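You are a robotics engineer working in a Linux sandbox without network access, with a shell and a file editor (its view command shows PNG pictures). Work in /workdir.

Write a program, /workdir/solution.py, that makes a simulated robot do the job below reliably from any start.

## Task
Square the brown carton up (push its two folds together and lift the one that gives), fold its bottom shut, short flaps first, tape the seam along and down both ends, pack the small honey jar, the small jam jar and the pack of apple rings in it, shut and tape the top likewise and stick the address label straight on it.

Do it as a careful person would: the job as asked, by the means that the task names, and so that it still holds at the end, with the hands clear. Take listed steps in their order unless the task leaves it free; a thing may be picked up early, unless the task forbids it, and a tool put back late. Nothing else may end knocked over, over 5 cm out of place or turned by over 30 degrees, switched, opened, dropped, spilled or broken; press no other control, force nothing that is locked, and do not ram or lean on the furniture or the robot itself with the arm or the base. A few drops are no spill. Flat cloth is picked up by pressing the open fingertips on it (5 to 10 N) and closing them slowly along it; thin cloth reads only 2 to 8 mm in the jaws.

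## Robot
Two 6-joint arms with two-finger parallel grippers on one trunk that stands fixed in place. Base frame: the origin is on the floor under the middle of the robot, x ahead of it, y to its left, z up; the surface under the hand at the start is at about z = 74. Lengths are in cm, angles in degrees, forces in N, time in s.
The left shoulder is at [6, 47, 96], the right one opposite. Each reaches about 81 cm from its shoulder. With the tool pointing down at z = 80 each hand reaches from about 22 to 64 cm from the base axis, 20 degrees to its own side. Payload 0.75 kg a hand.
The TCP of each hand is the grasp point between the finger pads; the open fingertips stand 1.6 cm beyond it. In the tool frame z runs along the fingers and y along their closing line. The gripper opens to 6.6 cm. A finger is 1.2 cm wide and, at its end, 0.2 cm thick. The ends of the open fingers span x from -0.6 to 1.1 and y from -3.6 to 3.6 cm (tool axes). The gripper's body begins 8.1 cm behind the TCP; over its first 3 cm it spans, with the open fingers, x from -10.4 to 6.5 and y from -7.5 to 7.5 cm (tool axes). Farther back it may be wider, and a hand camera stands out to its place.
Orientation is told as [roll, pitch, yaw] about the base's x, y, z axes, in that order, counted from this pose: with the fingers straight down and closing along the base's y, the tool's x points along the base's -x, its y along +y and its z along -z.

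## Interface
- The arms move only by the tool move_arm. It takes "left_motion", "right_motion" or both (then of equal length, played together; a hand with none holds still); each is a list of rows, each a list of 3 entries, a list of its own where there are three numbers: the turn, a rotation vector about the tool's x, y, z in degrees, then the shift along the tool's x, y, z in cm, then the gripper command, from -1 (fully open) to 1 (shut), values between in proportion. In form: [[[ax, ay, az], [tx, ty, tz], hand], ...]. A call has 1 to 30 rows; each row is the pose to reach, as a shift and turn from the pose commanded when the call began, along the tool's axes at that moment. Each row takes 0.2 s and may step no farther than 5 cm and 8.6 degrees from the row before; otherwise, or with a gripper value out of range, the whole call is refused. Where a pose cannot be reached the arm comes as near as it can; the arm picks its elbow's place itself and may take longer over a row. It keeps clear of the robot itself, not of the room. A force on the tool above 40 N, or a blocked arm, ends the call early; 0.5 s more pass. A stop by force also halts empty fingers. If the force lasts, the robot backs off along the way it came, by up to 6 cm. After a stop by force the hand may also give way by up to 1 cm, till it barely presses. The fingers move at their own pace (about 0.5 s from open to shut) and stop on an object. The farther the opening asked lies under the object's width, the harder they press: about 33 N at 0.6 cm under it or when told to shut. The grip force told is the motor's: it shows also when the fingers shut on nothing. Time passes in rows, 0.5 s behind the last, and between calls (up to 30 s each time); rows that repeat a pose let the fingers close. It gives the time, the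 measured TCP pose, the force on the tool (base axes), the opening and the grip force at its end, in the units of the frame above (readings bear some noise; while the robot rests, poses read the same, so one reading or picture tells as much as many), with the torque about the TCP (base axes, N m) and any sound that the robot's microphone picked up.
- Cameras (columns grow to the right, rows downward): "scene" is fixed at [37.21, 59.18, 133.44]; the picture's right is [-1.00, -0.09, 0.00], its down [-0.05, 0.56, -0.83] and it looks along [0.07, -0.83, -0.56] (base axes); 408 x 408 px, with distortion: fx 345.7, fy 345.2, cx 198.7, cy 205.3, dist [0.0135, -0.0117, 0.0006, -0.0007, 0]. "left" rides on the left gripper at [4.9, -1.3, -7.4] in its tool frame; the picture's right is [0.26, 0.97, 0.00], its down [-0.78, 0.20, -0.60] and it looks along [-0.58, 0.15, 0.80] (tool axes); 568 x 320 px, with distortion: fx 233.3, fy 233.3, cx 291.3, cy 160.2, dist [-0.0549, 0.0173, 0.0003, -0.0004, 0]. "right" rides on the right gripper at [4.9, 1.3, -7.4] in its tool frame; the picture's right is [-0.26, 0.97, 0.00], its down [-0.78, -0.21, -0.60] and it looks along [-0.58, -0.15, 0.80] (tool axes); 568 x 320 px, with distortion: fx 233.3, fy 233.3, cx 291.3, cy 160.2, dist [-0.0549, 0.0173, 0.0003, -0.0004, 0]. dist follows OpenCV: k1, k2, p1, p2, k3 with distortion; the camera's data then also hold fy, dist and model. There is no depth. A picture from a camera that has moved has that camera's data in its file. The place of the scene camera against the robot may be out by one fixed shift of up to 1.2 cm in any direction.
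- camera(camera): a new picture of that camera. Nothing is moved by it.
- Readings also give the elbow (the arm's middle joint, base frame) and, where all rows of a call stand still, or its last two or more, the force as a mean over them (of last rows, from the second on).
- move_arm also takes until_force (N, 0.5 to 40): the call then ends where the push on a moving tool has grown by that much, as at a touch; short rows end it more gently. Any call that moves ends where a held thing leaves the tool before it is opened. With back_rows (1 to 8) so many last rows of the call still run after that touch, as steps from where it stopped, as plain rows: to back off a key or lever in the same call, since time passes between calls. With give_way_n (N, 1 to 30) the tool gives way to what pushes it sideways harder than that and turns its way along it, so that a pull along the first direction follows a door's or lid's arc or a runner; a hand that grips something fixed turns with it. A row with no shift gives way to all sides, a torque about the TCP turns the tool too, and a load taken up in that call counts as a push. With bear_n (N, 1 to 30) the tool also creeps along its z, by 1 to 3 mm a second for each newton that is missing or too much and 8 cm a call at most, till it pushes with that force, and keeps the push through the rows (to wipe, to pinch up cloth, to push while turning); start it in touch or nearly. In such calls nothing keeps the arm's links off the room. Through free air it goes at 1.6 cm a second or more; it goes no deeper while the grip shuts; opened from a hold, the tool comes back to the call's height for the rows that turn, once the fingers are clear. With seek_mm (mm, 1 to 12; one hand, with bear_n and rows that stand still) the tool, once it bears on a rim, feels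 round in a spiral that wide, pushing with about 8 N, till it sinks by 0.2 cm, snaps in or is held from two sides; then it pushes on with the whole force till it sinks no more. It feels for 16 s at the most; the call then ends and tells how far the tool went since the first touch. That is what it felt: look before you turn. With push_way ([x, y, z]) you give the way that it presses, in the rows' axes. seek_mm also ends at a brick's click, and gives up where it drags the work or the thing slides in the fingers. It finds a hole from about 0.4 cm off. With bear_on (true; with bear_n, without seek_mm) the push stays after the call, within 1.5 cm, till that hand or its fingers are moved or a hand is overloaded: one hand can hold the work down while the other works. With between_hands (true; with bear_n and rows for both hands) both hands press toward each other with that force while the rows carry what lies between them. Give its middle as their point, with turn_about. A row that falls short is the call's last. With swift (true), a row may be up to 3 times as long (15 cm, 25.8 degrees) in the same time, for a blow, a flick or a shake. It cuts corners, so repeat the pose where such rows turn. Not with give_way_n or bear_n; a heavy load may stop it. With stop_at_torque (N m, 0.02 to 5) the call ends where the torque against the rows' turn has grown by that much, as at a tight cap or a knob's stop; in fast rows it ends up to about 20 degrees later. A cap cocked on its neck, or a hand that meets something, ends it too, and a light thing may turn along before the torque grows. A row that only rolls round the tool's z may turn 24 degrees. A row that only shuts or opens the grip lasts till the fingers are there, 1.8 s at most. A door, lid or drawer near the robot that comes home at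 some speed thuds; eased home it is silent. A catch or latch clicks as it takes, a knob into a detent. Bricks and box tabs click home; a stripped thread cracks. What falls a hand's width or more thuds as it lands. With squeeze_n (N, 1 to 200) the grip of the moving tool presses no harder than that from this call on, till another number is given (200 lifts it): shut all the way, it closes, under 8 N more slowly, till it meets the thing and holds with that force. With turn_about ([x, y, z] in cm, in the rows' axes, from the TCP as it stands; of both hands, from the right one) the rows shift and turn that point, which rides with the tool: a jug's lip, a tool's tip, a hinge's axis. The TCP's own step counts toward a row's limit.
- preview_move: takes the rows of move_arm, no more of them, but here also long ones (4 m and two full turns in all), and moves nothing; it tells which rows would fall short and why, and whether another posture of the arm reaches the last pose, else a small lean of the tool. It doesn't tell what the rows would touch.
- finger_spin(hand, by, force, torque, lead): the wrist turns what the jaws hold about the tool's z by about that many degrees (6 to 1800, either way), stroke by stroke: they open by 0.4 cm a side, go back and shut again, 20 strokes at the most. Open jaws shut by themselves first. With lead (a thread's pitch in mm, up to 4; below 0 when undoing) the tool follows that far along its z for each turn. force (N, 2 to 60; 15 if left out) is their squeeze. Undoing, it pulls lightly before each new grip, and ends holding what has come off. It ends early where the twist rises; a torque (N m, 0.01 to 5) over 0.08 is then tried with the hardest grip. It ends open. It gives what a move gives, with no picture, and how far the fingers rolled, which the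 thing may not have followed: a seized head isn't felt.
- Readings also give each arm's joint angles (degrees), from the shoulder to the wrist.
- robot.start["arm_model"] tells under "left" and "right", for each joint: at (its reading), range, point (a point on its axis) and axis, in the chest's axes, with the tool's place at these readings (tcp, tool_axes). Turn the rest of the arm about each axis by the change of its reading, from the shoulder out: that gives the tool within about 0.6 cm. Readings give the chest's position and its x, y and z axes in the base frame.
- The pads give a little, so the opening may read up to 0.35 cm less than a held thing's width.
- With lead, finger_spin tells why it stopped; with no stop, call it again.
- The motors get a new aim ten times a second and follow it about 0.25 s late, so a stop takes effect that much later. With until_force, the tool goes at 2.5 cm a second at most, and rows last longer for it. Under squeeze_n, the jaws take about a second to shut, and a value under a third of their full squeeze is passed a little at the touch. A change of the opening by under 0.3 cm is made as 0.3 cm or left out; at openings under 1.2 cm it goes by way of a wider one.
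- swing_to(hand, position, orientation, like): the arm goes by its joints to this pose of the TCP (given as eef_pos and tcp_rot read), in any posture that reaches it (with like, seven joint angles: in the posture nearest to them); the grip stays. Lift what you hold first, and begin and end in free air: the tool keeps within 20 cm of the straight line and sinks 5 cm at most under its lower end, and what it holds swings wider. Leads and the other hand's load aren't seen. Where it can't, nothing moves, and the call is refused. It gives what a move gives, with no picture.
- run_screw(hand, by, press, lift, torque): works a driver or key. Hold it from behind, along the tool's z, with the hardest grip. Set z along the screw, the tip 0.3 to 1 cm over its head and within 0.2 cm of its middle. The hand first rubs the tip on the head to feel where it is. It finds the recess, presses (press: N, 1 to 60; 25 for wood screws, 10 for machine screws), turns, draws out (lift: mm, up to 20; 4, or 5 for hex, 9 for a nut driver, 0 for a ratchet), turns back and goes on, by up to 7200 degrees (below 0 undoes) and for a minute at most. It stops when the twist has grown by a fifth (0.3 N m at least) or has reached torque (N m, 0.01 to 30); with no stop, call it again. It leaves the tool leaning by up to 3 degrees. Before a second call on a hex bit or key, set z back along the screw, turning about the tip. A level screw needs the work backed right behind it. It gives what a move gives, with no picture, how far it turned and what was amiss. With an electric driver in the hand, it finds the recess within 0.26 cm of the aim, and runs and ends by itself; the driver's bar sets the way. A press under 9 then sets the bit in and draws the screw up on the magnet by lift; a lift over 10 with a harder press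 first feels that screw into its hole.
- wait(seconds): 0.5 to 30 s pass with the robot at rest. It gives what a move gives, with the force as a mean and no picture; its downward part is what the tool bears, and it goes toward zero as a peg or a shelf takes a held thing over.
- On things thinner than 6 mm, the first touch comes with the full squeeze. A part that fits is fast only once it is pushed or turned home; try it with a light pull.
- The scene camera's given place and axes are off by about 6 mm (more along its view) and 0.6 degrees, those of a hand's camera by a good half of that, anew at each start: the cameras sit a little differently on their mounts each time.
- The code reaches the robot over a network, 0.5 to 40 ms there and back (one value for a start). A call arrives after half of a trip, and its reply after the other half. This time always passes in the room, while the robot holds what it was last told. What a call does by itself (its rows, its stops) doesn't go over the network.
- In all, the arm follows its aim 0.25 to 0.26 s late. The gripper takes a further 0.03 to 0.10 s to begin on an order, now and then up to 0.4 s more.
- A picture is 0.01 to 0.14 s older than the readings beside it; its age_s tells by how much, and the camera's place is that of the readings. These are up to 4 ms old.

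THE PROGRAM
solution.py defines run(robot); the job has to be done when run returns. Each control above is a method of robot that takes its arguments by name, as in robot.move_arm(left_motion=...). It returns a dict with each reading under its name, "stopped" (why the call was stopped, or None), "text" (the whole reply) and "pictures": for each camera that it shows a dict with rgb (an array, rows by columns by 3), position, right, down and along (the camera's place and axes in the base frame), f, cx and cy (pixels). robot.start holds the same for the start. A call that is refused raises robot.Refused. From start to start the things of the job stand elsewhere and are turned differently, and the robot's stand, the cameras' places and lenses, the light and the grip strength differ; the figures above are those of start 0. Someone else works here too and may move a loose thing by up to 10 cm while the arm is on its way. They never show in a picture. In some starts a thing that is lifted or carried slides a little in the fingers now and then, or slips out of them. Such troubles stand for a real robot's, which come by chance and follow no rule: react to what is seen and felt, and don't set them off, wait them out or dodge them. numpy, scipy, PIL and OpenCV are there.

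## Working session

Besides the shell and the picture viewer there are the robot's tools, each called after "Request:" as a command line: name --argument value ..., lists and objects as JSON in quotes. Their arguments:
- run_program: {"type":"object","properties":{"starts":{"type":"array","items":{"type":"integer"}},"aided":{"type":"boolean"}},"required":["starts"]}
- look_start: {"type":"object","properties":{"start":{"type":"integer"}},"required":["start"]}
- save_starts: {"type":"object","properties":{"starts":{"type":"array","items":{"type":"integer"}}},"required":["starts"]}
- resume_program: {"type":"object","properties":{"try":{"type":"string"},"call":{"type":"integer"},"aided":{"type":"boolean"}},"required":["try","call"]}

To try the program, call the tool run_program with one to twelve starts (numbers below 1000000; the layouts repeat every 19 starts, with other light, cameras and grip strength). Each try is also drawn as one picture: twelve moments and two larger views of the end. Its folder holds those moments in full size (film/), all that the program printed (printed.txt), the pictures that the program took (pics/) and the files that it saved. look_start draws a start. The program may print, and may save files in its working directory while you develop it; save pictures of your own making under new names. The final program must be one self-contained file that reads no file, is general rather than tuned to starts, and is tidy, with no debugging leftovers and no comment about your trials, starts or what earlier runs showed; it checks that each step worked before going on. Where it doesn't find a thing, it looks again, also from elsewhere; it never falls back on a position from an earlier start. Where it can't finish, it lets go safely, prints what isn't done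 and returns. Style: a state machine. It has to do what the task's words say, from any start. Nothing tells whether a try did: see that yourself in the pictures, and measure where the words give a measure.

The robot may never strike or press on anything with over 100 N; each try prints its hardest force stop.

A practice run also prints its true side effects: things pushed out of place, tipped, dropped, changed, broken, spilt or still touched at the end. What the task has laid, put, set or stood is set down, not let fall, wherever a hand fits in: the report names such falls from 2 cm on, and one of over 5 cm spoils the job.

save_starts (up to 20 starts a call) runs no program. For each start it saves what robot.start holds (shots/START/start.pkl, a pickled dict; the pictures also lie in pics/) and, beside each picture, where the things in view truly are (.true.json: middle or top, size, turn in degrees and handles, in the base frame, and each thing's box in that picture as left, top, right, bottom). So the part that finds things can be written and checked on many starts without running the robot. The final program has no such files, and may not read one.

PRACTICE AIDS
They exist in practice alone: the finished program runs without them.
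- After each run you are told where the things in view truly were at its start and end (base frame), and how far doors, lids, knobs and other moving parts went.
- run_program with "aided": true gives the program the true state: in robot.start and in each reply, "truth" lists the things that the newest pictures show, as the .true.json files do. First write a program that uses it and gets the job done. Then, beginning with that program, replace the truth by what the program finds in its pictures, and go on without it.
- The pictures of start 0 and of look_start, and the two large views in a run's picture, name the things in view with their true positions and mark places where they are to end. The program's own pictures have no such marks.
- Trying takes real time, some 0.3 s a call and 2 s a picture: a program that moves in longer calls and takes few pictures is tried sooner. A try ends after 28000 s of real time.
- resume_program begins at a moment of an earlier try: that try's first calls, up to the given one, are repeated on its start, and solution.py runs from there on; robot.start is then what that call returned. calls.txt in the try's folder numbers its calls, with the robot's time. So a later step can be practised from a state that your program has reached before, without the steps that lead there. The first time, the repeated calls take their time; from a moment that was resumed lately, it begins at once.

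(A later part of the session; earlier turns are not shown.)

```bash
cd /workdir; cat dev/src/c_vision.py dev/src/d_things.py
```

```text
# ---------------------------------------------------------------- vision

def ramp(value, zero, one):
    return np.clip((value - zero) / (one - zero), 0, 1)


def camera_pose(data):
    left, _, right = np.linalg.svd(np.column_stack([data["right"], data["down"], data["along"]]))
    return pose(data["position"], left @ right)


class Picture:
    """An undistorted picture, with a map for each of the colours that the things have."""

    def __init__(self, eye, data, white=None):
        self.eye = eye
        self.K = np.array([[data["f"], 0, data["cx"]], [0, data.get("fy", data["f"]), data["cy"]], [0, 0, 1]])
        rgb = np.asarray(data["rgb"], np.float32)
        self.size = rgb.shape[1::-1]
        lens = np.asarray(data.get("dist", np.zeros(5)), float)
        u, v = cv2.initUndistortRectifyMap(self.K, lens, None, self.K, self.size, cv2.CV_32FC1)
        self.rgb = cv2.GaussianBlur(cv2.remap(rgb, u, v, cv2.INTER_LINEAR, borderMode=cv2.BORDER_REPLICATE), (0, 0), 0.7)
        self.told = self.pose = camera_pose(data)
        self.reading = None
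        self.white = self.table_colour(white)
        self.maps = self.colour_maps()

    def table_colour(self, known):
        """The pale table gives the white balance; without enough of it in view only the exposure is renewed."""
        pixels, seen = self.project(grid(np.arange(30, 62), np.arange(-50, 40), [TABLE]))
        found = self.sample(self.rgb, pixels[seen][None])[0] if seen.any() else np.zeros((0, 3))
        if known is None:
            found = found[found.max(1) < 252]
            return np.median(found[found.min(1) >= 0.85 * np.percentile(found.min(1), 85)], axis=0)
        tint = known / known.mean()
        found = found / tint
        pale = found.mean(1)[(np.ptp(found, axis=1) < 0.12 * found.mean(1)) & (found.mean(1) > 70)]
        return tint * (np.percentile(pale, 65) if len(pale) > 40 else np.percentile(self.rgb, 95))

    def colour_maps(self):
        light = np.log(self.rgb / self.white + 0.02)
        red, yellow = light[..., 0] - light[..., 1], light[..., 1] - light[..., 2]
        level = np.exp(light).max(2)
        vivid = np.hypot(red, yellow)
        hue = np.degrees(np.arctan2(yellow, red))
        lit = ramp(level, 0.10, 0.18)
        dark = np.maximum(1 - lit, ramp(level, 0.50, 0.40) * ramp(vivid, 0.24, 0.16))
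        warm = lit * ramp(hue, 20, 32) * ramp(hue, 82, 72)
        maps = {
            "dark": dark,
            "slate": ramp(level, 0.68, 0.55) * np.maximum(dark, ramp(yellow, 0.08, 0.0) * ramp(vivid, 0.4, 0.3)),
            "card": warm * ramp(vivid, 0.17, 0.32),
            "orange": warm * ramp(vivid, 0.40, 0.60),
            "red": lit * ramp(red, 0.30, 0.50) * ramp(hue, 30, 18),
            "yellow": lit * ramp(yellow, 0.45, 0.70) * ramp(hue, 62, 70) * ramp(hue, 100, 92),
            "green": lit * ramp(red, -0.08, -0.20) * ramp(yellow, 0.10, 0.30),
            "blue": lit * ramp(red, -0.10, -0.25) * ramp(yellow, -0.10, -0.22),
            "cream": ramp(level, 0.45, 0.6) * ramp(yellow, 0.08, 0.15) * ramp(yellow, 0.5, 0.4) * ramp(red, 0.10, 0.05),
            "pale": ramp(level, 0.40, 0.55) * ramp(vivid, 0.28, 0.16),
        }
        maps["paper"] = maps["pale"]
        return {name: values.astype(np.float32) for name, values in maps.items()}

    def project(self, points, camera=None):
        """Pixels of the points, and which of them lie in the picture."""
        local = apply(inverse(self.pose if camera is None else camera), points)
        pixels = local[..., :2] / np.maximum(local[..., 2:], 0.1) * self.K[[0, 1], [0, 1]] + self.K[:2, 2]
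        return pixels, (local[..., 2] > 1) & (pixels > 3).all(-1) & (pixels < vec(*self.size) - 4).all(-1)

    def rays(self, pixels):
        flat = (pixels - self.K[:2, 2]) / self.K[[0, 1], [0, 1]]
        return np.column_stack([flat, np.ones(len(flat))]) @ self.pose[:3, :3].T

    @staticmethod
    def sample(image, pixels):
        pixels = np.clip(pixels, -9, 9999).astype(np.float32)
        return cv2.remap(image, pixels[..., 0], pixels[..., 1], cv2.INTER_LINEAR, borderMode=cv2.BORDER_REPLICATE)


class Prism:
    """A convex part of a thing: an outline drawn out along z, with sample points on its edges."""

    def __init__(self, outline, low, high, colour, spacing=0.6):
        self.colour = colour
        outline = np.asarray(outline, float)
        lower, upper = [np.column_stack([outline, np.full(len(outline), z)]) for z in (low, high)]
        sides = np.cross(np.roll(lower, -1, 0) - lower, Z)
        self.normals = np.vstack([sides / np.linalg.norm(sides, axis=1)[:, None], Z, -Z])
        self.offsets = np.r_[(self.normals[:-2] * lower).sum(1), high, -low]
        points, tangents = [], []
        for a, b in zip(np.vstack([lower, upper, lower]), np.vstack([np.roll(lower, -1, 0), np.roll(upper, -1, 0), upper])):
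            count = round(np.linalg.norm(b - a) / spacing + 0.1 * (len(outline) > 4))
            if count > 1 or len(outline) > 4:
                count = max(count, 1)
                points += [a + (b - a) * (i + 0.5) / count for i in range(count)]
                tangents += [unit(b - a)] * count
        self.points, self.tangents = np.array(points), np.array(tangents)

    def depth(self, place, origin, rays):
        """How far along each ray the part begins; infinite where the ray misses it."""
        normals = self.normals @ place[:3, :3].T
        room = self.offsets + normals @ (place[:3, 3] - origin)
        slope = rays @ normals.T
        with np.errstate(divide="ignore", invalid="ignore"):
            reach = room / slope
        enter = np.where(slope < 0, reach, 0).max(1)
        leave = np.where(slope > 0, reach, np.inf).min(1)
        return np.where(enter < leave, enter, np.inf)


def block(xs, ys, zs, colour, spacing=0.6):
    return Prism([(xs[0], ys[0]), (xs[1], ys[0]), (xs[1], ys[1]), (xs[0], ys[1])], *zs, colour, spacing)


def drum(x, y, radius, zs, colour):
    return Prism([(x + radius * cos(a), y + radius * sin(a)) for a in range(0, 360, 12)], *zs, colour)


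def outline_points(picture, parts, places):
    """The edge samples at which this picture should show one colour of the thing ending.

    Returns for each its part, its place on that part, its pixel and the outward normal there.
    """
    owner = np.concatenate([np.full(len(part.points), i) for i, part in enumerate(parts)])
    local = np.vstack([part.points for part in parts])
    world = np.vstack([apply(M, part.points) for part, M in zip(parts, places)])
    along = np.vstack([part.tangents @ M[:3, :3].T for part, M in zip(parts, places)])
    pixels, seen = picture.project(world)
    way = picture.project(world + 0.05 * along)[0] - pixels
    length = np.linalg.norm(way, axis=1)
    own = apply(inverse(picture.pose), world)[:, 2]
    seen &= length > 0.2 * 0.05 * picture.K[0, 0] / np.maximum(own, 1)
    owner, local, pixels, own = owner[seen], local[seen], pixels[seen], own[seen]
    normal = (way[seen] / length[seen, None]) @ vec([0, 1], [-1, 0])
    colours = np.array([part.colour for part in parts] + [""])

    def front(offset):
        rays = picture.rays(pixels + offset)
        depths = np.array([part.depth(M, picture.pose[:3, 3], rays) for part, M in zip(parts, places)])
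        return np.where(np.isfinite(depths.min(0)), depths.argmin(0), -1), depths.min(0)

    (a, depth_a), (b, depth_b) = front(-0.3 * normal), front(0.3 * normal)
    flip = (b == owner) & (a != owner)
    normal[flip] *= -1
    inner, outer = np.where(flip, b, a), np.where(flip, a, b)
    keep = (inner == owner) & (colours[outer] != colours[inner]) & (np.minimum(depth_a, depth_b) > own - 1.2)
    keep &= (colours[owner] != "hidden") & (colours[outer] != "hidden")
    return owner[keep], local[keep], pixels[keep], normal[keep]


def match_edges(picture, colour, pixels, normals, reach):
    """Along each normal: where the colour ends, how clearly it does, and whether that spot is open to view."""
    steps = np.arange(-reach - 4, reach + 4.1, 0.5)
    lines = pixels[:, None] + normals[:, None] * steps[:, None]
    rgb = np.log(picture.sample(picture.rgb, lines) + 20)
    change = np.zeros(lines.shape[:2])
    change[:, 1:-1] = np.linalg.norm(rgb[:, 2:] - rgb[:, :-2], axis=2)
    dark = picture.sample(picture.maps["dark"], lines)
    outside = (lines < 1).any(2) | (lines > vec(*picture.size) - 2).any(2)

    def side(values, way):
        return np.mean([np.roll(values, -way * k, 1) for k in (3, 4, 5, 6)], axis=0)

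    own = picture.sample(picture.maps[colour], lines)
    score = (side(own, -1) - side(own, 1)) * (0.7 + 0.3 * np.minimum(change / 0.08, 1))
    if colour in ("pale", "paper", "cream"):
        light = picture.sample(np.maximum(picture.maps["pale"], picture.maps[colour]), lines)
        score = np.maximum(score, side(light, -1) * np.minimum(change / 0.08, 0.8))
    blocked = outside * 1.0 if colour in ("paper", "slate") else np.maximum(dark, outside)
    free = 1 - np.maximum(side(blocked, 1), side(blocked, -1))
    score = score * free * (abs(steps) <= reach)
    best = (score * (1 - 0.3 * (steps / reach) ** 2)).argmax(1)
    rows = np.arange(len(best))[:, None]
    near = np.clip(best[:, None] + np.arange(-3, 4), 0, len(steps) - 1)
    weight = np.maximum(change[rows, near] - 0.6 * change[rows, near].max(1, keepdims=True), 1e-9)
    offset = (weight * steps[near]).sum(1) / weight.sum(1)
    return offset, np.minimum(score[rows[:, 0], best], 1), free[:, len(steps) // 2] > 0.7


def find_edges(picture, parts, places, reach):
    owner, local, pixels, normals = outline_points(picture, parts, places)
    offset, clarity, open_view = np.zeros(len(owner)), np.zeros(len(owner)), np.zeros(len(owner), bool)
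    for colour in {parts[i].colour for i in owner}:
        chosen = np.array([parts[i].colour == colour for i in owner])
        offset[chosen], clarity[chosen], open_view[chosen] = match_edges(picture, colour, pixels[chosen], normals[chosen], reach)
    return dict(owner=owner, local=local, normals=normals, target=pixels + normals * offset[:, None],
                offset=offset, clarity=clarity, open_view=open_view)


def fit(parts, model, start, spread, pictures, cameras=None, reaches=(14, 9, 6, 4, 3, 3)):
    """Bring a model's outline onto the pictures.

    model(x) gives the parts' poses and cameras(x) those of the pictures; start and spread are the prior
    for x. Returns x, its uncertainty and, for each picture, how many of the outline's samples were found
    and how many were open to view.
    """
    x, prior = np.array(start, float), np.diag(1 / np.square(spread))
    cameras = cameras or (lambda x: [picture.pose for picture in pictures])

    def misses(x, edges):
        places, out = np.array(model(x)), []
        for picture, camera, e in zip(pictures, cameras(x), edges):
            M = places[e["owner"]]
            world = np.einsum("nij,nj->ni", M[:, :3, :3], e["local"]) + M[:, :3, 3]
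            out.append(((picture.project(world, camera)[0] - e["target"]) * e["normals"]).sum(1))
        return np.concatenate(out)

    def look(reach):
        for picture, camera in zip(pictures, cameras(x)):
            picture.pose = camera
        return [find_edges(picture, parts, model(x), reach) for picture in pictures]

    for reach in reaches:
        edges = look(reach)
        trust = ramp(np.concatenate([e["clarity"] for e in edges]), 0.25, 0.6)
        miss = misses(x, edges)
        slopes = np.column_stack([(misses(x + 0.01 * d, edges) - miss) / 0.01 for d in np.eye(len(x))])
        step = np.zeros(len(x))
        for scale in np.maximum(vec(1, 0.6, 0.35, 0.25) * reach, 0.8):
            weight = trust / (1 + ((miss + slopes @ step) / scale) ** 2) ** 2 / max(2.0, reach / 2) ** 2
            information = slopes.T @ (slopes * weight[:, None]) + prior
            step = -np.linalg.solve(information, slopes.T @ (weight * miss) + prior @ (x - start))
        x += step
    support = [(((e["clarity"] > 0.3) & (abs(e["offset"]) < 2)).sum(), e["open_view"].sum()) for e in look(3)]
    return x, np.sqrt(np.diag(np.linalg.inv(information))), np.array(support)


def likeness(picture, parts, places, shifts):
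    """How well the picture's colours suit a thing, from -1 to 1, for each of some small shifts of it."""
    corners = np.vstack([apply(M, part.points) for part, M in zip(parts, places)])
    pixels, seen = picture.project(corners)
    own = apply(inverse(picture.pose), corners)[:, 2]
    if seen.mean() < 0.2 or own.min() < 3:
        return np.zeros(len(shifts))
    low, high = pixels.min(0), pixels.max(0)
    columns, rows = np.linspace(low - (high - low) * 0.12, high + (high - low) * 0.12, 22).T
    rays = picture.rays(grid(columns, rows, [0])[:, :2])
    depths = np.array([part.depth(M, picture.pose[:3, 3], rays) for part, M in zip(parts, places)])
    hit = np.isfinite(depths.min(0))
    colours = np.where(hit, np.array([part.colour for part in parts])[depths.argmin(0)], "")
    points = picture.pose[:3, 3] + rays * np.where(hit, depths.min(0), own.mean())[:, None]
    pixels, seen = picture.project(points + shifts[:, None])
    dark, scores, weights = picture.sample(picture.maps["dark"], pixels), [], []
    for colour in set(colours) - {"", "hidden"}:
        inside = colours == colour
        ring = (cv2.dilate(inside.reshape(22, 22).astype(np.uint8), np.ones((5, 5))).ravel() > 0) & ~hit
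        value = picture.sample(picture.maps[colour], pixels) * seen
        against = np.maximum(1 - value - dark, 0) * seen
        scores.append((value - 0.3 * against)[:, inside].mean(1) - (value[:, ring].mean(1) if ring.any() else 0))
        weights.append(np.sqrt(inside.sum()))
    return np.average(scores, axis=0, weights=weights) if scores else np.zeros(len(shifts))


def search(parts, model, zone, yaws, pictures, count=3):
    """The few unlike places (x, y, yaw) in a zone of the table at which the pictures best show a thing."""
    shifts = grid(np.arange(-4.5, 5, 1.5), np.arange(-4.5, 5, 1.5), [0])
    tiles = grid(*(np.arange(low + 5, high + 4, 10.5) for low, high in zone), yaws)
    scores = [sum(likeness(picture, parts, model(tile), shifts) for picture in pictures) for tile in tiles]
    scores, places, found = np.ravel(scores), (tiles[:, None] + shifts).reshape(-1, 3), []
    while len(found) < count and scores.max() > -99:
        found.append(places[scores.argmax()])
        scores[(np.linalg.norm(places[:, :2] - found[-1][:2], axis=1) < 4) & (abs(wrap(places[:, 2] - found[-1][2])) < 25)] = -99
    return found


class Eyes:
    """Takes pictures, and knows what the joints' readings and the cameras' told places are off by."""

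    JOINTS, BASE, MOUNT = (0.8, 0.7, 0.7, 3, 1.8, 3), (0.8, 0.8, 0.3, 0.4, 0.4, 0.01), (0.3, 0.3, 0.8, 0.4, 0.4, 0.4)
    SPREAD = vec(JOINTS, BASE, MOUNT, JOINTS, BASE, MOUNT, (1.2, 1.2, 1.8, 0.9, 0.9, 0.9))

    def __init__(self, rig):
        self.rig, self.arms = rig, rig.arms
        self.errors = np.zeros(self.SPREAD.shape)
        self.white = {}
        self.mount = {hand: inverse(rig.arms[hand].told) @ camera_pose(rig.robot.start["pictures"][hand]) for hand in HANDS}

    def take(self, eye):
        if eye in self.arms:
            self.rig.wait(0.5)
        picture = Picture(eye, self.rig.robot.camera(camera=eye)["pictures"][eye], self.white.get(eye))
        self.white.setdefault(eye, picture.white)
        if eye in self.arms:
            picture.reading = self.arms[eye].refined(picture.told @ inverse(self.mount[eye]), self.arms[eye].reading)
            picture.mount = inverse(self.arms[eye].as_told(picture.reading)) @ picture.told
        picture.pose = self.camera(picture, self.errors)
        return picture

    def camera(self, picture, errors):
        if picture.eye == "scene":
            return picture.told @ twist(errors[6])
        arm = self.arms[picture.eye]
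        joints, base, mount = errors[3 * HANDS.index(picture.eye):][:3]
        return arm.chain(picture.reading + joints, pose(arm.shoulder) @ twist(base))[0] @ picture.mount @ twist(mount)

    def calibrate(self, parts, model, place, pictures):
        """Find the errors from pictures of one thing. Returns its place and the pictures' support."""
        x, _, support = fit(parts, lambda x: model(x[:3]), np.r_[place, 0 * self.SPREAD.ravel()], np.r_[3, 3, 5, self.SPREAD.ravel()],
                            pictures, lambda x: [self.camera(picture, x[3:].reshape(-1, 6)) for picture in pictures],
                            (30, 24, 18, 12, 8, 5, 4, 3, 3))
        self.errors = x[3:].reshape(-1, 6)
        for i, arm in enumerate(self.arms.values()):
            arm.offset, arm.base = self.errors[3 * i], pose(arm.shoulder) @ twist(self.errors[3 * i + 1])
            arm.goal = arm.tool
        return x[:3], support

    def viewpoint(self, hand, target, offset, roll):
        """The tool pose whose camera sees the target above the fingertips, from the target plus the offset."""
        camera = pose(target + offset, aim(-offset, rz(roll) @ X) @ rx(-18))
        return camera @ inverse(self.mount[hand])




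# ---------------------------------------------------------------- the things

CARD = 0.35
FLAP = 7.15
HINGE = (4.8, 4.42)  # height of the long and of the short flaps' creases over the middle of the walls


def carton_parts():
    parts = []
    for i in range(4):
        half = (10.0, 7.0)[i % 2]
        parts.append(block((-half, half), (-HINGE[i % 2], HINGE[i % 2]), (-CARD, 0), "card", 0.8))
        parts += [block((-half + (0.05, 0.39)[i % 2], half - (0.05, 0.39)[i % 2]), (0, FLAP), (-CARD / 2, CARD / 2), "card", 0.8)] * 2
    return parts


CARTON = carton_parts()


def carton_places(M, corner, upper, lower):
    """Poses of the walls and flaps. M lies in the middle of the tube with y along it, corner is the
    angle between the walls, upper and lower are the angles of the flaps toward +y and -y."""
    c, s = cos(corner), sin(corner)
    places = []
    walls = [((-7 * c, 0, -7 * s), 0), ((10, 0, 0), corner), ((7 * c, 0, 7 * s), 180), ((-10, 0, 0), 180 + corner)]
    for i, (middle, turn) in enumerate(walls):
        wall = M @ pose(middle, ry(-turn))
        places += [wall, wall @ pose((0, HINGE[i % 2], -CARD / 2), rx(upper[i])),
                   wall @ pose((0, -HINGE[i % 2], -CARD / 2), rz(180) @ rx(lower[i]))]
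    return places


def lying_carton(place):
    """The carton on its front wall, from x, y and yaw of its middle when flat, and the angle of its corners."""
    corner = place[3] if len(place) > 3 else 2
    M = planar(*place[:3]) @ pose((7 * cos(corner) - 7, 0, CARD + 7 * sin(corner)))
    return carton_places(M, corner, [0] * 4, [0] * 4)


def standing_carton(place, shut_below):
    """The upright carton, from x, y, yaw and height of its rim, its corners' angle and its upper flaps' angles.

    These flaps come in the order +w, +u, -w, -u.
    """
    M = planar(*place[:4]) @ pose((0, 0, -HINGE[0]), rx(90))
    return carton_places(M, place[4], place[5:9], [90 * shut_below] * 4)


def carton_solid(F, above=0.0):
    """The upright carton with the rim F as a solid, with some room above it for its flaps."""
    half = (F[2, 3] + above - TABLE) / 2
    return F @ pose((0, 0, above - half)), vec(10.35, 7.35, half), 0


RIM_ON_FLAPS, RIM_ON_BOTTOM = TABLE + 16.75, TABLE + 9.9


class Thing:
    """A rigid thing on the table. Its place is x, y, yaw and the height of its foot."""

    def __init__(self, name, parts, solids, yaws, zone, foot=TABLE):
        self.name, self.parts, self.shapes, self.yaws, self.zone, self.foot = name, parts, solids, yaws, zone, foot

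    def model(self, place):
        return [planar(*place) if len(place) > 3 else planar(*place, self.foot)] * len(self.parts)

    def solids(self, place):
        return [(planar(*place) @ pose(middle), vec(*half), radius) for middle, half, radius in self.shapes]


LEFT_ZONE, RIGHT_ZONE, WHOLE_TABLE = ((25, 66), (-10, 32)), ((33, 64), (-60, -28)), ((22, 74), (-62, 42))
JAR_SOLID = [((0, 0, 2.4), (0, 0, 2.4), 2.5), ((0, 0, 3.4), (1.8, 1.8, 3.4), 0)]

GUN = Thing("tape gun",
            [drum(3.4, 0.85, 5.4, (0.5, 5.3), "orange"), drum(3.4, 0.85, 3.7, (0.5, 5.45), "red"),
             block((-15.35, -3.2), (-2.85, -0.6), (1.5, 4.3), "red")],
            [((3.4, 0.85, 2.9), (2.2, 5.4, 2.9), 0), ((3.4, 0.85, 2.9), (5.4, 2.2, 2.9), 0), ((3.4, 0.85, 2.9), (4.2, 4.2, 2.9), 0),
             ((-9.3, -1.72, 2.2), (6.1, 1.2, 2.2), 0), ((11.2, -3.6, 2.9), (4.2, 2.7, 2.9), 0)],
            range(-50, 51, 10), RIGHT_ZONE)
HONEY = Thing("honey jar", [drum(0, 0, 2.3, (5.5, 6.8), "yellow"), drum(0, 0, 2.45, (0, 5.2), "hidden")],
              JAR_SOLID, [0], LEFT_ZONE, TABLE + 0.8)
JAM = Thing("jam jar", [drum(0, 0, 2.3, (5.5, 6.8), "pale"), drum(0, 0, 2.4, (4.1, 5.2), "red"), drum(0, 0, 2.45, (0, 4.1), "hidden")],
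            JAR_SOLID, [0], LEFT_ZONE, TABLE + 0.8)
PACK = Thing("pack of apple rings", [block((-3.95, 3.95), (-2.25, 2.25), (0, 7), "cream", 0.4)]
             + [block(ends, (-2.24, 2.24), (0, 6.99), "green", 0.4) for ends in ((-4, -3.9), (3.9, 4))],
             [((0, 0, 3.5), (4, 2.25, 3.5), 0)], range(-90, 90, 15), LEFT_ZONE, TABLE + 0.8)
BOARD = Thing("board", [block((-5, 5), (-10, 10), (0, 0.8), "blue"), block((-2.5, 2.5), (-9.6, 9.6), (0.8, 7.6), "hidden")],
              [((0, 0, 0.4), (5, 10, 0.4), 0)], range(-90, 90, 10), LEFT_ZONE)
FEEDER = Thing("label feeder", [block((-3.2, 3.2), (-4.8, 4.8), (7.45, 7.5), "paper", 0.4), block((-6, 6), (-1.6, 9.4), (0, 7.2), "slate")],
               [((0, 3.5, 3.75), (6, 5.9, 3.75), 0), ((0, 0, 7.4), (3.2, 4.8, 0.2), 0)], range(-140, -39, 10), LEFT_ZONE)
GOODS = (HONEY, JAM, PACK)
THINGS = (GUN, FEEDER, BOARD) + GOODS
```

```bash
cd /workdir; cat dev/src/e_poses.py dev/src/f_job.py dev/harness.py dev/report.py dev/build.py dev/vlib.py
```

```text
# ---------------------------------------------------------------- hand poses, in the carton's frame

HALF_OPEN = 4.0


def leaning(lean, toward, camera):
    """Fingers down, then leaned to point toward a direction, with the hand's camera on a given side."""
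    return aim(-Z * cos(lean) + toward * sin(lean), camera)


def flank(point, R, back, side=1):
    """The tool pose in which the fingers' narrow edge touches a point some way back from their tips."""
    return pose(point - R @ vec(side * (0.6 + 0.34 * back), 0, TIP - back), R)


def fold_stop(corner, lean, slide):
    """The left hand as a stop for the fold that stays on the table, while the carton opens and slides aside."""
    lean = np.interp(corner, [20, 90], [lean, 48])
    return tip(vec(slide * min(corner / 90, 1) - 17.6, 0, 0.1 + 0.6 * sin(lean)), leaning(lean, X, -X))


def fold_lift(corner, lean, slide):
    """The right hand on the fold that rises."""
    fold = vec(slide * min(corner / 90, 1) + 3 + 14 * cos(corner) + CARD * sin(corner), 0, CARD + 14.3 * sin(corner))
    R = leaning(np.interp(corner, [0, 30, 85], [lean, 20, -25]), -X, X)
    return flank(fold, R, np.interp(corner, [0, 30], [0.7, 1.6]), -1)


def flap_edge(hinge, out, angle):
    """The outer corner of a flap's free edge; out is the direction in which its wall faces."""
    return hinge + FLAP * (Z * cos(angle) - out * sin(angle)) + CARD * (out * cos(angle) + Z * sin(angle))


def short_hook(end, angle):
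    """The shut right hand hooked over the short flap at an end (1 or -1)."""
    out, lean = X * end, np.interp(angle, [30, 100], [50, 0])
    slope = max(lean + 17, angle)
    point = flap_edge(out * 10 - Z * 0.38, out, angle) + 2.2 * (out * sin(slope) - Z * cos(slope)) + 0.2 * (out * cos(angle) + Z * sin(angle))
    return tip(point, leaning(lean, out, -Y))


def shorts_hold(height, u=-5.0):
    """The open right hand with a fingertip on each short flap."""
    R = leaning(18, -X, -Y)
    return tip(vec(u, -2.5, height) - 3.4 * R[:, 1] * np.sign(R[2, 1]), R)


def long_ramp(side, angle):
    """A shut hand lying across the long flap of a side (1 or -1) like a ramp that wedges it inward."""
    ahead = unit(vec(side, -side, 0))
    R = leaning(90 - np.interp(angle, [42, 58, 80], [0, 16, 32]), ahead, -Z - ahead)
    return flank(flap_edge(vec(-3.5, 7, 0) * side, Y * side, angle), R, 2.2)


def longs_hold(angle):
    """The left hand with a fingertip on each long flap, and its opening."""
    M = tip(vec(-6, 0, 5.1 * cos(angle) + CARD * sin(angle)), aim(X - 1.3 * Z, -Z))
    return M, min(2 * (7 - 5.1 * sin(angle) + CARD * cos(angle)) - 0.4, OPEN)


def side_hold(height, w=5.5):
    """The shut left hand on the top, beside the tape gun's track."""
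    return tip(vec(-2, w, height), aim(unit(X - Y) - Z, -Z))


def corner_grip(end, pitch, away=0.0):
    """A half open hand astride an upright edge, in the frame of the point that the carton is turned about."""
    inward = end * unit(Y - X)
    return tip(end * vec(8.58, -5.58, 0) - inward * away, aim(inward * cos(pitch) - Z * sin(pitch), Z))


NOSE = vec(14.2, -5.1, 0)  # the gun's roller, in the frame of the gun's middle
GUN_GRIP = tip(vec(-4.4, -1.72, -0.9), aim(-Z, X))
GUN_POINTS = np.vstack([apply(pose((0, 0, -2.9)), part.points[::3]) for part in GUN.parts])


def gun_in_hand(hang):
    """The gun's pose in the tool frame, once it has swung down between the fingertips by an angle."""
    return about(vec(0, 0, 1.2), -Y, hang) @ inverse(GUN_GRIP)


def gun_at(u, z, tilt):
    """The gun with its roller over the seam; with no tilt it hangs straight down."""
    R = np.column_stack([-Z, X, -Y]) @ rz(tilt)
    return pose(vec(u, 0, z) - R @ NOSE, R)


def grasp(top, yaw, lean, depth):
    """A hand that takes a thing from above, with its fingertips some way below the thing's top."""
    return pose(top, rz(yaw)) @ tip(-depth * Z, ry(lean) @ DOWN)
# ---------------------------------------------------------------- the job

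FURNITURE = [(pose((40, 0, TABLE - 10)), vec(60, 100, 10), 0),  # the table
             (pose((-10, 0, 60)), vec(25, 70, 23.5), 0),  # the robot's base
             (pose((86, -12, 80)), vec(18, 32, 24), 0)]  # the placard behind the work
WORK_ZONE = vec(40, -16, 82)


def supported(support, least=25):
    """Whether enough of an outline was found where the model puts it."""
    found, open_view = np.sum(support, axis=0)
    return found >= least and found >= 0.55 * open_view


class Job:
    """The state machine. Each state is a method that returns the name of the next one."""

    def __init__(self, robot):
        self.rig = Rig(robot)
        self.arms = self.rig.arms
        self.eyes = Eyes(self.rig)
        self.places = {}
        self.flat = None
        self.carton_solids = []
        self.perches = {}

    def run(self):
        state = "survey"
        while state != "done":
            state = self.step(state)

    def step(self, state):
        return getattr(self, state)()

    # ------------------------------------------------------------ getting about

    def solids(self, without=()):
        return [solid for thing in THINGS if thing.name in self.places and thing not in without
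                for solid in thing.solids(self.places[thing.name])]

    def travel(self, hand, way):
        other = self.arms[HANDS[hand == "left"]]
        M, joints, _ = other.chain(other.q)
        fore = pose((joints[2] + joints[3]) / 2, aim(joints[3] - joints[2], Z + X))
        body = [(M @ pose((-3, 0, -14)), vec(10, 7.5, 6.5), 1), (M @ pose((0, 0, -3)), vec(2, 4, 4.6), 1), (fore, vec(0, 0, 15), 5)]
        self.rig.travel(hand, way, FURNITURE + self.solids() + self.carton_solids + body)

    def open_air(self, hand, M, floor=93):
        """Whether a pose is easy to take and well above everything on the table."""
        arm = self.arms[hand]
        q, points = arm.solve(M), apply(M, hand_points())
        return arm.margin(q) > 8 and q[4] > 20 and points[:, 2].min() > floor and 16 < points[:, 0].min() and points[:, 0].max() < 60

    def choose_perches(self, scene):
        """For each idle hand a pose from which it sees the work without hiding it from the scene camera."""
        zone = cv2.convexHull(scene.project(grid([26, 56], [-38, 0], [TABLE, 91]))[0].astype(np.float32))
        for hand, ys in (("left", (36, 44, 52)), ("right", (-28, -34))):
            arm, options = self.arms[hand], []
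            for offset in grid([-20, -10, 0, 10], ys, [22, 30, 38, 46]):
                for roll in heading(offset) + vec(40, 90, 140):
                    M = self.eyes.viewpoint(hand, WORK_ZONE, offset, roll)
                    if self.open_air(hand, M, 98):
                        q = arm.solve(M)
                        pixels = scene.project(np.vstack([arm.body(q), np.linspace(arm.shoulder, arm.chain(q)[1][2], 12)]))[0]
                        inside = vec(*(cv2.pointPolygonTest(zone, (float(u), float(v)), True) for u, v in pixels))
                        options.append((np.maximum(inside + 12, 0).mean() + np.linalg.norm(offset) / 20 + abs(q[[3, 5]]).sum() / 300, M))
            self.perches[hand] = min(options, key=lambda option: option[0])[1]

    def park(self, *hands):
        for hand in hands:
            self.travel(hand, [self.perches[hand]])
            if self.arms[hand].jaws != OPEN:
                self.rig.go(hand, jaws=OPEN, hold=1)

    def views(self, hand, target, count, reach=(34, 44), seed=0):
        """Pictures of a target from postures that differ as much as they can."""
        arm, chance, options = self.arms[hand], np.random.default_rng(seed), []
        for _ in range(900):
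            offset = rz(chance.uniform(0, 360)) @ ry(chance.uniform(0, 45)) @ Z * chance.uniform(*reach)
            M = self.eyes.viewpoint(hand, target, offset, chance.uniform(0, 360))
            if self.open_air(hand, M):
                options.append((M, arm.solve(M) * (2, 1, 1, 1, 1.5, 0.4)))
        chosen = options[:1]
        while 0 < len(chosen) < count:
            chosen.append(max(options, key=lambda option: min(np.linalg.norm(option[1] - q) for _, q in chosen)))
        pictures = []
        for M, _ in sorted(chosen, key=lambda option: option[1][5]):
            self.travel(hand, [M])
            pictures.append(self.eyes.take(hand))
        return pictures

    # ------------------------------------------------------------ finding things

    def find_flat(self, pictures):
        """The place of the flat carton, or None."""
        options = [fit(CARTON, lying_carton, place, (3, 3, 8), pictures, reaches=(22, 14, 9, 6, 4, 3))
                   for place in search(CARTON, lying_carton, ((30, 66), (-40, 10)), range(-150, -29, 10), pictures)]
        place, _, support = max(options, key=lambda option: option[2][:, 0].sum())
        return place if supported(support, 50) else None

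    def refine(self, thing, place, pictures, spread=(1.5, 1.5, 10, 0.4), reaches=(9, 6, 4, 3, 3)):
        """The thing's place near the given one, and how well the pictures support it (0 if they do not)."""
        place, _, support = fit(thing.parts, thing.model, place, spread, pictures, reaches=reaches)
        alike = np.mean([likeness(picture, thing.parts, thing.model(place), np.zeros((1, 3))) for picture in pictures])
        return place, max(alike, 0) * support[:, 0].sum()

    def find(self, thing, pictures, zone):
        options = [self.refine(thing, np.r_[place, thing.foot], pictures) for place in search(thing.parts, thing.model, zone, thing.yaws, pictures)]
        return max(options, key=lambda option: option[1])

    # ------------------------------------------------------------ the states

    def survey(self):
        self.choose_perches(self.eyes.take("scene"))
        self.park(*HANDS)
        scene = self.eyes.take("scene")
        place = self.find_flat([scene])
        pictures = [scene]
        for hand in HANDS:
            pictures += self.views(hand, vec(*place[:2], TABLE), 8)
            self.park(hand)
        self.flat, support = self.eyes.calibrate(CARTON, lying_carton, place, pictures)
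        for hand, target, things in (("right", vec(45, -42, 77), [GUN]), ("left", vec(46, 12, 78), [FEEDER, BOARD, PACK, HONEY, JAM])):
            pictures = [self.eyes.take("scene")] + self.views(hand, target, 3, (32, 38))
            for thing in things:
                self.places[thing.name], quality = self.find(thing, pictures, thing.zone)
            self.park(hand)
        return "done"


def run(robot):
    Job(robot).run()
import pickle,sys,time,copy,traceback,warnings; warnings.simplefilter('ignore')
sys.path.insert(0,'/workdir/dev')
import lib as L
np.set_printoptions(precision=1,suppress=True,linewidth=170)
class Proxy:
    def __init__(s,robot,n=0):
        s.r=robot; s.start=robot.start; s.Refused=robot.Refused; s.n=n; s.log=[]; s.truth=robot.start.get('truth',[]); s.seen={}; s.last=robot.start; s.state=''
    def __getattr__(s,name):
        def f(**k):
            s.n+=1
            try: r=getattr(s.r,name)(**k)
            except s.Refused as e: print('  !!',s.n,name,'refused',str(e)[:150]); raise
            if 'clock' in r: s.last=r
            if 'truth' in r:
                s.truth=r['truth']
                if name=='camera': s.seen.update({t['name']:t for t in s.truth})
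            fr=sys._getframe(1); who=[]
            while fr:
                if isinstance(fr.f_locals.get('self'),Job): who.append('%s:%d'%(fr.f_code.co_name,fr.f_lineno))
                fr=fr.f_back
            e=dict(kind='pic' if name=='camera' else name,n=s.n,reply={a:b for a,b in r.items() if a!='text'},last={a:b for a,b in s.last.items() if a not in('text','pictures','truth')},who=who,state=s.state,cam=k.get('camera'))
            if name=='camera': cv2.imwrite('p%03d_%s_%s.jpg'%(s.n,k['camera'],s.state),r['pictures'][k['camera']]['rgb'][...,::-1],[1,93])
            e['goal']={h:a.goal for h,a in s.job.arms.items()}; e['load']={h:a.load for h,a in s.job.arms.items()}
            s.log.append(e)
            x=[l for l in r.get('text','').split('\n') if l.startswith(('stopped','heard')) or 'out of reach' in l]
            if x: print('  !!',s.n,who[0] if who else '',' | '.join(x)[:130])
            return r
        return f
def snapshot(job):
    return dict(job={k:v for k,v in vars(job).items() if k not in('rig','arms','eyes')},arms={h:vars(a) for h,a in job.arms.items()},eyes={k:v for k,v in vars(job.eyes).items() if k not in('rig','arms')},seen=job.rig.robot.seen)
exec(open('/workdir/dev/report.py').read())
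def run(robot):
    snap=pickle.load(open(OPTIONS['resume'],'rb')) if 'resume' in OPTIONS else None
    px=Proxy(robot,snap['n'] if snap else 0); state='survey'
    if snap: px.start=snap['start']; px.seen=snap['seen']
    job=px.job=Job(px)
    if snap:
        vars(job).update(snap['job']); vars(job.eyes).update(snap['eyes']); state=OPTIONS.get('goto',snap['state']); px.last=snap['last']
        for h,a in job.arms.items(): vars(a).update(snap['arms'][h])
    try:
        while state not in('done',OPTIONS.get('stop')):
            pickle.dump(dict(snapshot(job),n=px.n,state=state,start=px.start,last=px.last),open('snap_%04d_%s.pkl'%(px.n,state),'wb'))
            px.state=state; t0=time.process_time(); new=job.step(state)
            try: report(job,px,state,new)
            except Exception: traceback.print_exc(file=sys.stdout)
            state=new
        pickle.dump(dict(snapshot(job),n=px.n,state=state,start=px.start,last=px.last),open('snap_%04d_%s.pkl'%(px.n,state),'wb'))
    except Exception as e:
        print('CRASH',px.n,state,repr(e)[:200],[(x.name,x.lineno) for x in traceback.extract_tb(e.__traceback__)][-5:])
    finally: pickle.dump(px.log,open('log.pkl','wb'))
TRUE={'tape gun':'red tape gun','honey jar':'small honey jar','jam jar':'small jam jar','pack of apple rings':'pack of apple rings','board':'farm goods board','label feeder':'address label'}
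def report(job,px,state,new):
    s='%d %s>%s t%.0f'%(px.n,state,new,px.last['clock'])
    if state=='survey' and px.seen:
        B,_=L.box_truth(type('T',(),dict(truth=list(px.seen.values())))); s+=' flat%s'%(job.flat-(B[0,3],B[1,3],heading(B[:3,0])))
        for n,p in job.places.items():
            t=px.seen.get(TRUE[n])
            if t: s+=' %s%s'%(n.split()[0],vec(*(p[:2]-t['centre'][:2]),0 if 'jar' in n else wrap(p[2]-t['yaw'],180)))
    print(s)
"""build.py [--final] [stop=STATE] [resume=RUN:STATE[:k]] [key=value ...]"""
import sys,glob,pickle
s=''.join(open(f).read().rstrip('\n')+'\n\n\n' for f in sorted(glob.glob('/workdir/dev/src/*.py'))).rstrip('\n')+'\n'
if '--final' not in sys.argv:
    o=dict(a.split('=',1) for a in sys.argv[1:])
    if 'resume' in o:
        r=o['resume'].split(':'); f=sorted(glob.glob('/workdir/runs/%s/snap_*_%s.pkl'%(r[0],r[1])))[int(r[2]) if len(r)>2 else 0]
        o['resume']=f; print('resume',r[0],'call',int(f.split('snap_')[1].split('_')[0]))
    s+='\n\nOPTIONS=%r\n'%o+open('/workdir/dev/harness.py').read()
open('/workdir/solution.py','w').write(s); compile(s,'solution.py','exec')
import sys,glob,pickle,json,os,time,warnings; warnings.simplefilter('ignore')
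sys.path.insert(0,'/workdir/dev')
for f in sorted(glob.glob('/workdir/dev/src/[a-y]_*.py')): exec(compile(open(f).read(),f,'exec'))
np.set_printoptions(precision=2,suppress=True,linewidth=170)
import lib as L
def loadlog(r): return pickle.load(open(glob.glob('/workdir/runs/%s*/log.pkl'%r)[0],'rb'))
def alltruth(log):
    d={}
    for e in log:
        for t in e['reply'].get('truth',[]): d[t['name']]=t
    return d
class TB:
    def __init__(s,tr): s.truth=list(tr.values()) if isinstance(tr,dict) else tr
def draw(p,parts,places,s=2,reach=3):
    im=cv2.resize(np.clip(255*(p.rgb[...,::-1]/255)**.8,0,255).astype('uint8'),None,fx=s,fy=s,interpolation=cv2.INTER_CUBIC)
    e=find_edges(p,parts,places,reach)
    for t,n,o,c,v in zip(e['target'],e['normals'],e['offset'],e['clarity'],e['open_view']):
        q=(t-n*o+.5)*s-.5; cv2.circle(im,(int(round(q[0])),int(round(q[1]))),1,(0,255,0) if c>.3 and abs(o)<2 else (0,0,255) if v else (255,128,0),-1)
    return im
def sheet(ims,c,name='a'):
    H=max(i.shape[0] for i in ims); W=max(i.shape[1] for i in ims)
    ims=[np.pad(i,((0,H-i.shape[0]),(0,W-i.shape[1]),(0,0))) for i in ims]; ims+=[ims[0]*0]*(-len(ims)%c)
    cv2.imwrite('/workdir/view/%s.png'%name,np.vstack([np.hstack(ims[i:i+c]) for i in range(0,len(ims),c)]))
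PAL=dict(dark=(60,60,60),card=(40,90,150),orange=(0,140,255),red=(0,0,255),yellow=(0,255,255),green=(0,200,0),blue=(255,80,0),cream=(170,255,200),pale=(255,255,255),slate=(110,110,110))
def classes(p):
    im=np.full(p.rgb.shape,(128,0,128),float)
    for n in('pale','slate','dark','card','cream','orange','red','yellow','green','blue'):
        a=p.maps[n][...,None]; im=im*(1-a)+a*np.array(PAL[n])
    return im.astype('uint8')
class Replay:
    """feeds logged pictures (old Bot logs) through Eyes"""
    def __init__(s,st):
        s.start=pickle.load(open('/workdir/shots/%d/start.pkl'%st,'rb')); s.arms={h:Arm(h,s.start) for h in HANDS}; s.robot=s; s.eyes=Eyes(s)
    def camera(s,camera): return s.e['reply']
    def wait(s,t): pass
    def pic(s,e):
        s.e=e
        for a in s.arms.values(): a.read(e['last'])
        return s.eyes.take(e['cam'])
TRUE={'tape gun':'red tape gun','honey jar':'small honey jar','jam jar':'small jam jar','pack of apple rings':'pack of apple rings','board':'farm goods board','label feeder':'address label'}
def true_place(th,tr):
    t=tr.get(TRUE[th.name])
    return None if t is None else vec(*t['centre'][:2],t['yaw'],74 if th is FEEDER else t['foot_top_z'][0])
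def load053(st):
    log=loadlog('053_start%d'%st); tr=alltruth(log); B,th=L.box_truth(TB(tr)); true=vec(B[0,3],B[1,3],heading(B[:3,0]))
    R=Replay(st); P=[R.pic(e) for i,e in enumerate(log) if e['kind']=='pic' and (e.get('tag')=='all' or log[i-1]['kind']=='wait')]
    y,sup=R.eyes.calibrate(CARTON,lying_carton,true,P)
    return R,P,tr,y,true
def snaps(run,state): return [pickle.load(open(f,'rb')) for f in sorted(glob.glob('/workdir/runs/%s*/snap_*_%s.pkl'%(run,state)))]
class Log:
    """Log('054_start0'): job as at the given snapshot, and the logged pictures through its eyes"""
    Refused=KeyError
    def __init__(s,run,state='*',k=-1):
        s.log=loadlog(run+'/' if False else run) if '/' in run else pickle.load(open('/workdir/runs/%s/log.pkl'%run,'rb'))
        f=sorted(glob.glob('/workdir/runs/%s/snap_*_%s.pkl'%(run,state)))[k]; s.snap=snap=pickle.load(open(f,'rb')); s.start=snap['start']
        s.job=job=Job(s); vars(job).update(snap['job']); vars(job.eyes).update(snap['eyes']); job.rig.wait=lambda t:None
        for h,a in job.arms.items(): vars(a).update(snap['arms'][h])
        s.tr=snap['seen']
        if job.eyes.errors.ndim==1:
            job.eyes.errors=np.zeros((7,6)); P=s.pics(); job.flat,_=job.eyes.calibrate(CARTON,lying_carton,job.flat,P[1:18])
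    def camera(s,camera): return s.e['reply']
    def pic(s,e):
        if not isinstance(e,dict): e=[x for x in s.log if x['n']==e][0]
        s.e=e
        for a in s.job.arms.values(): a.read(e['last'])
        p=s.job.eyes.take(e['cam']); p.n=e['n']; p.truth=e['reply'].get('truth'); p.who=e['who']; return p
    def pics(s,state=None,a=0,b=99999): return [s.pic(e) for e in s.log if e['kind']=='pic' and (state is None or e['state']==state) and a<=e['n']<=b]
```

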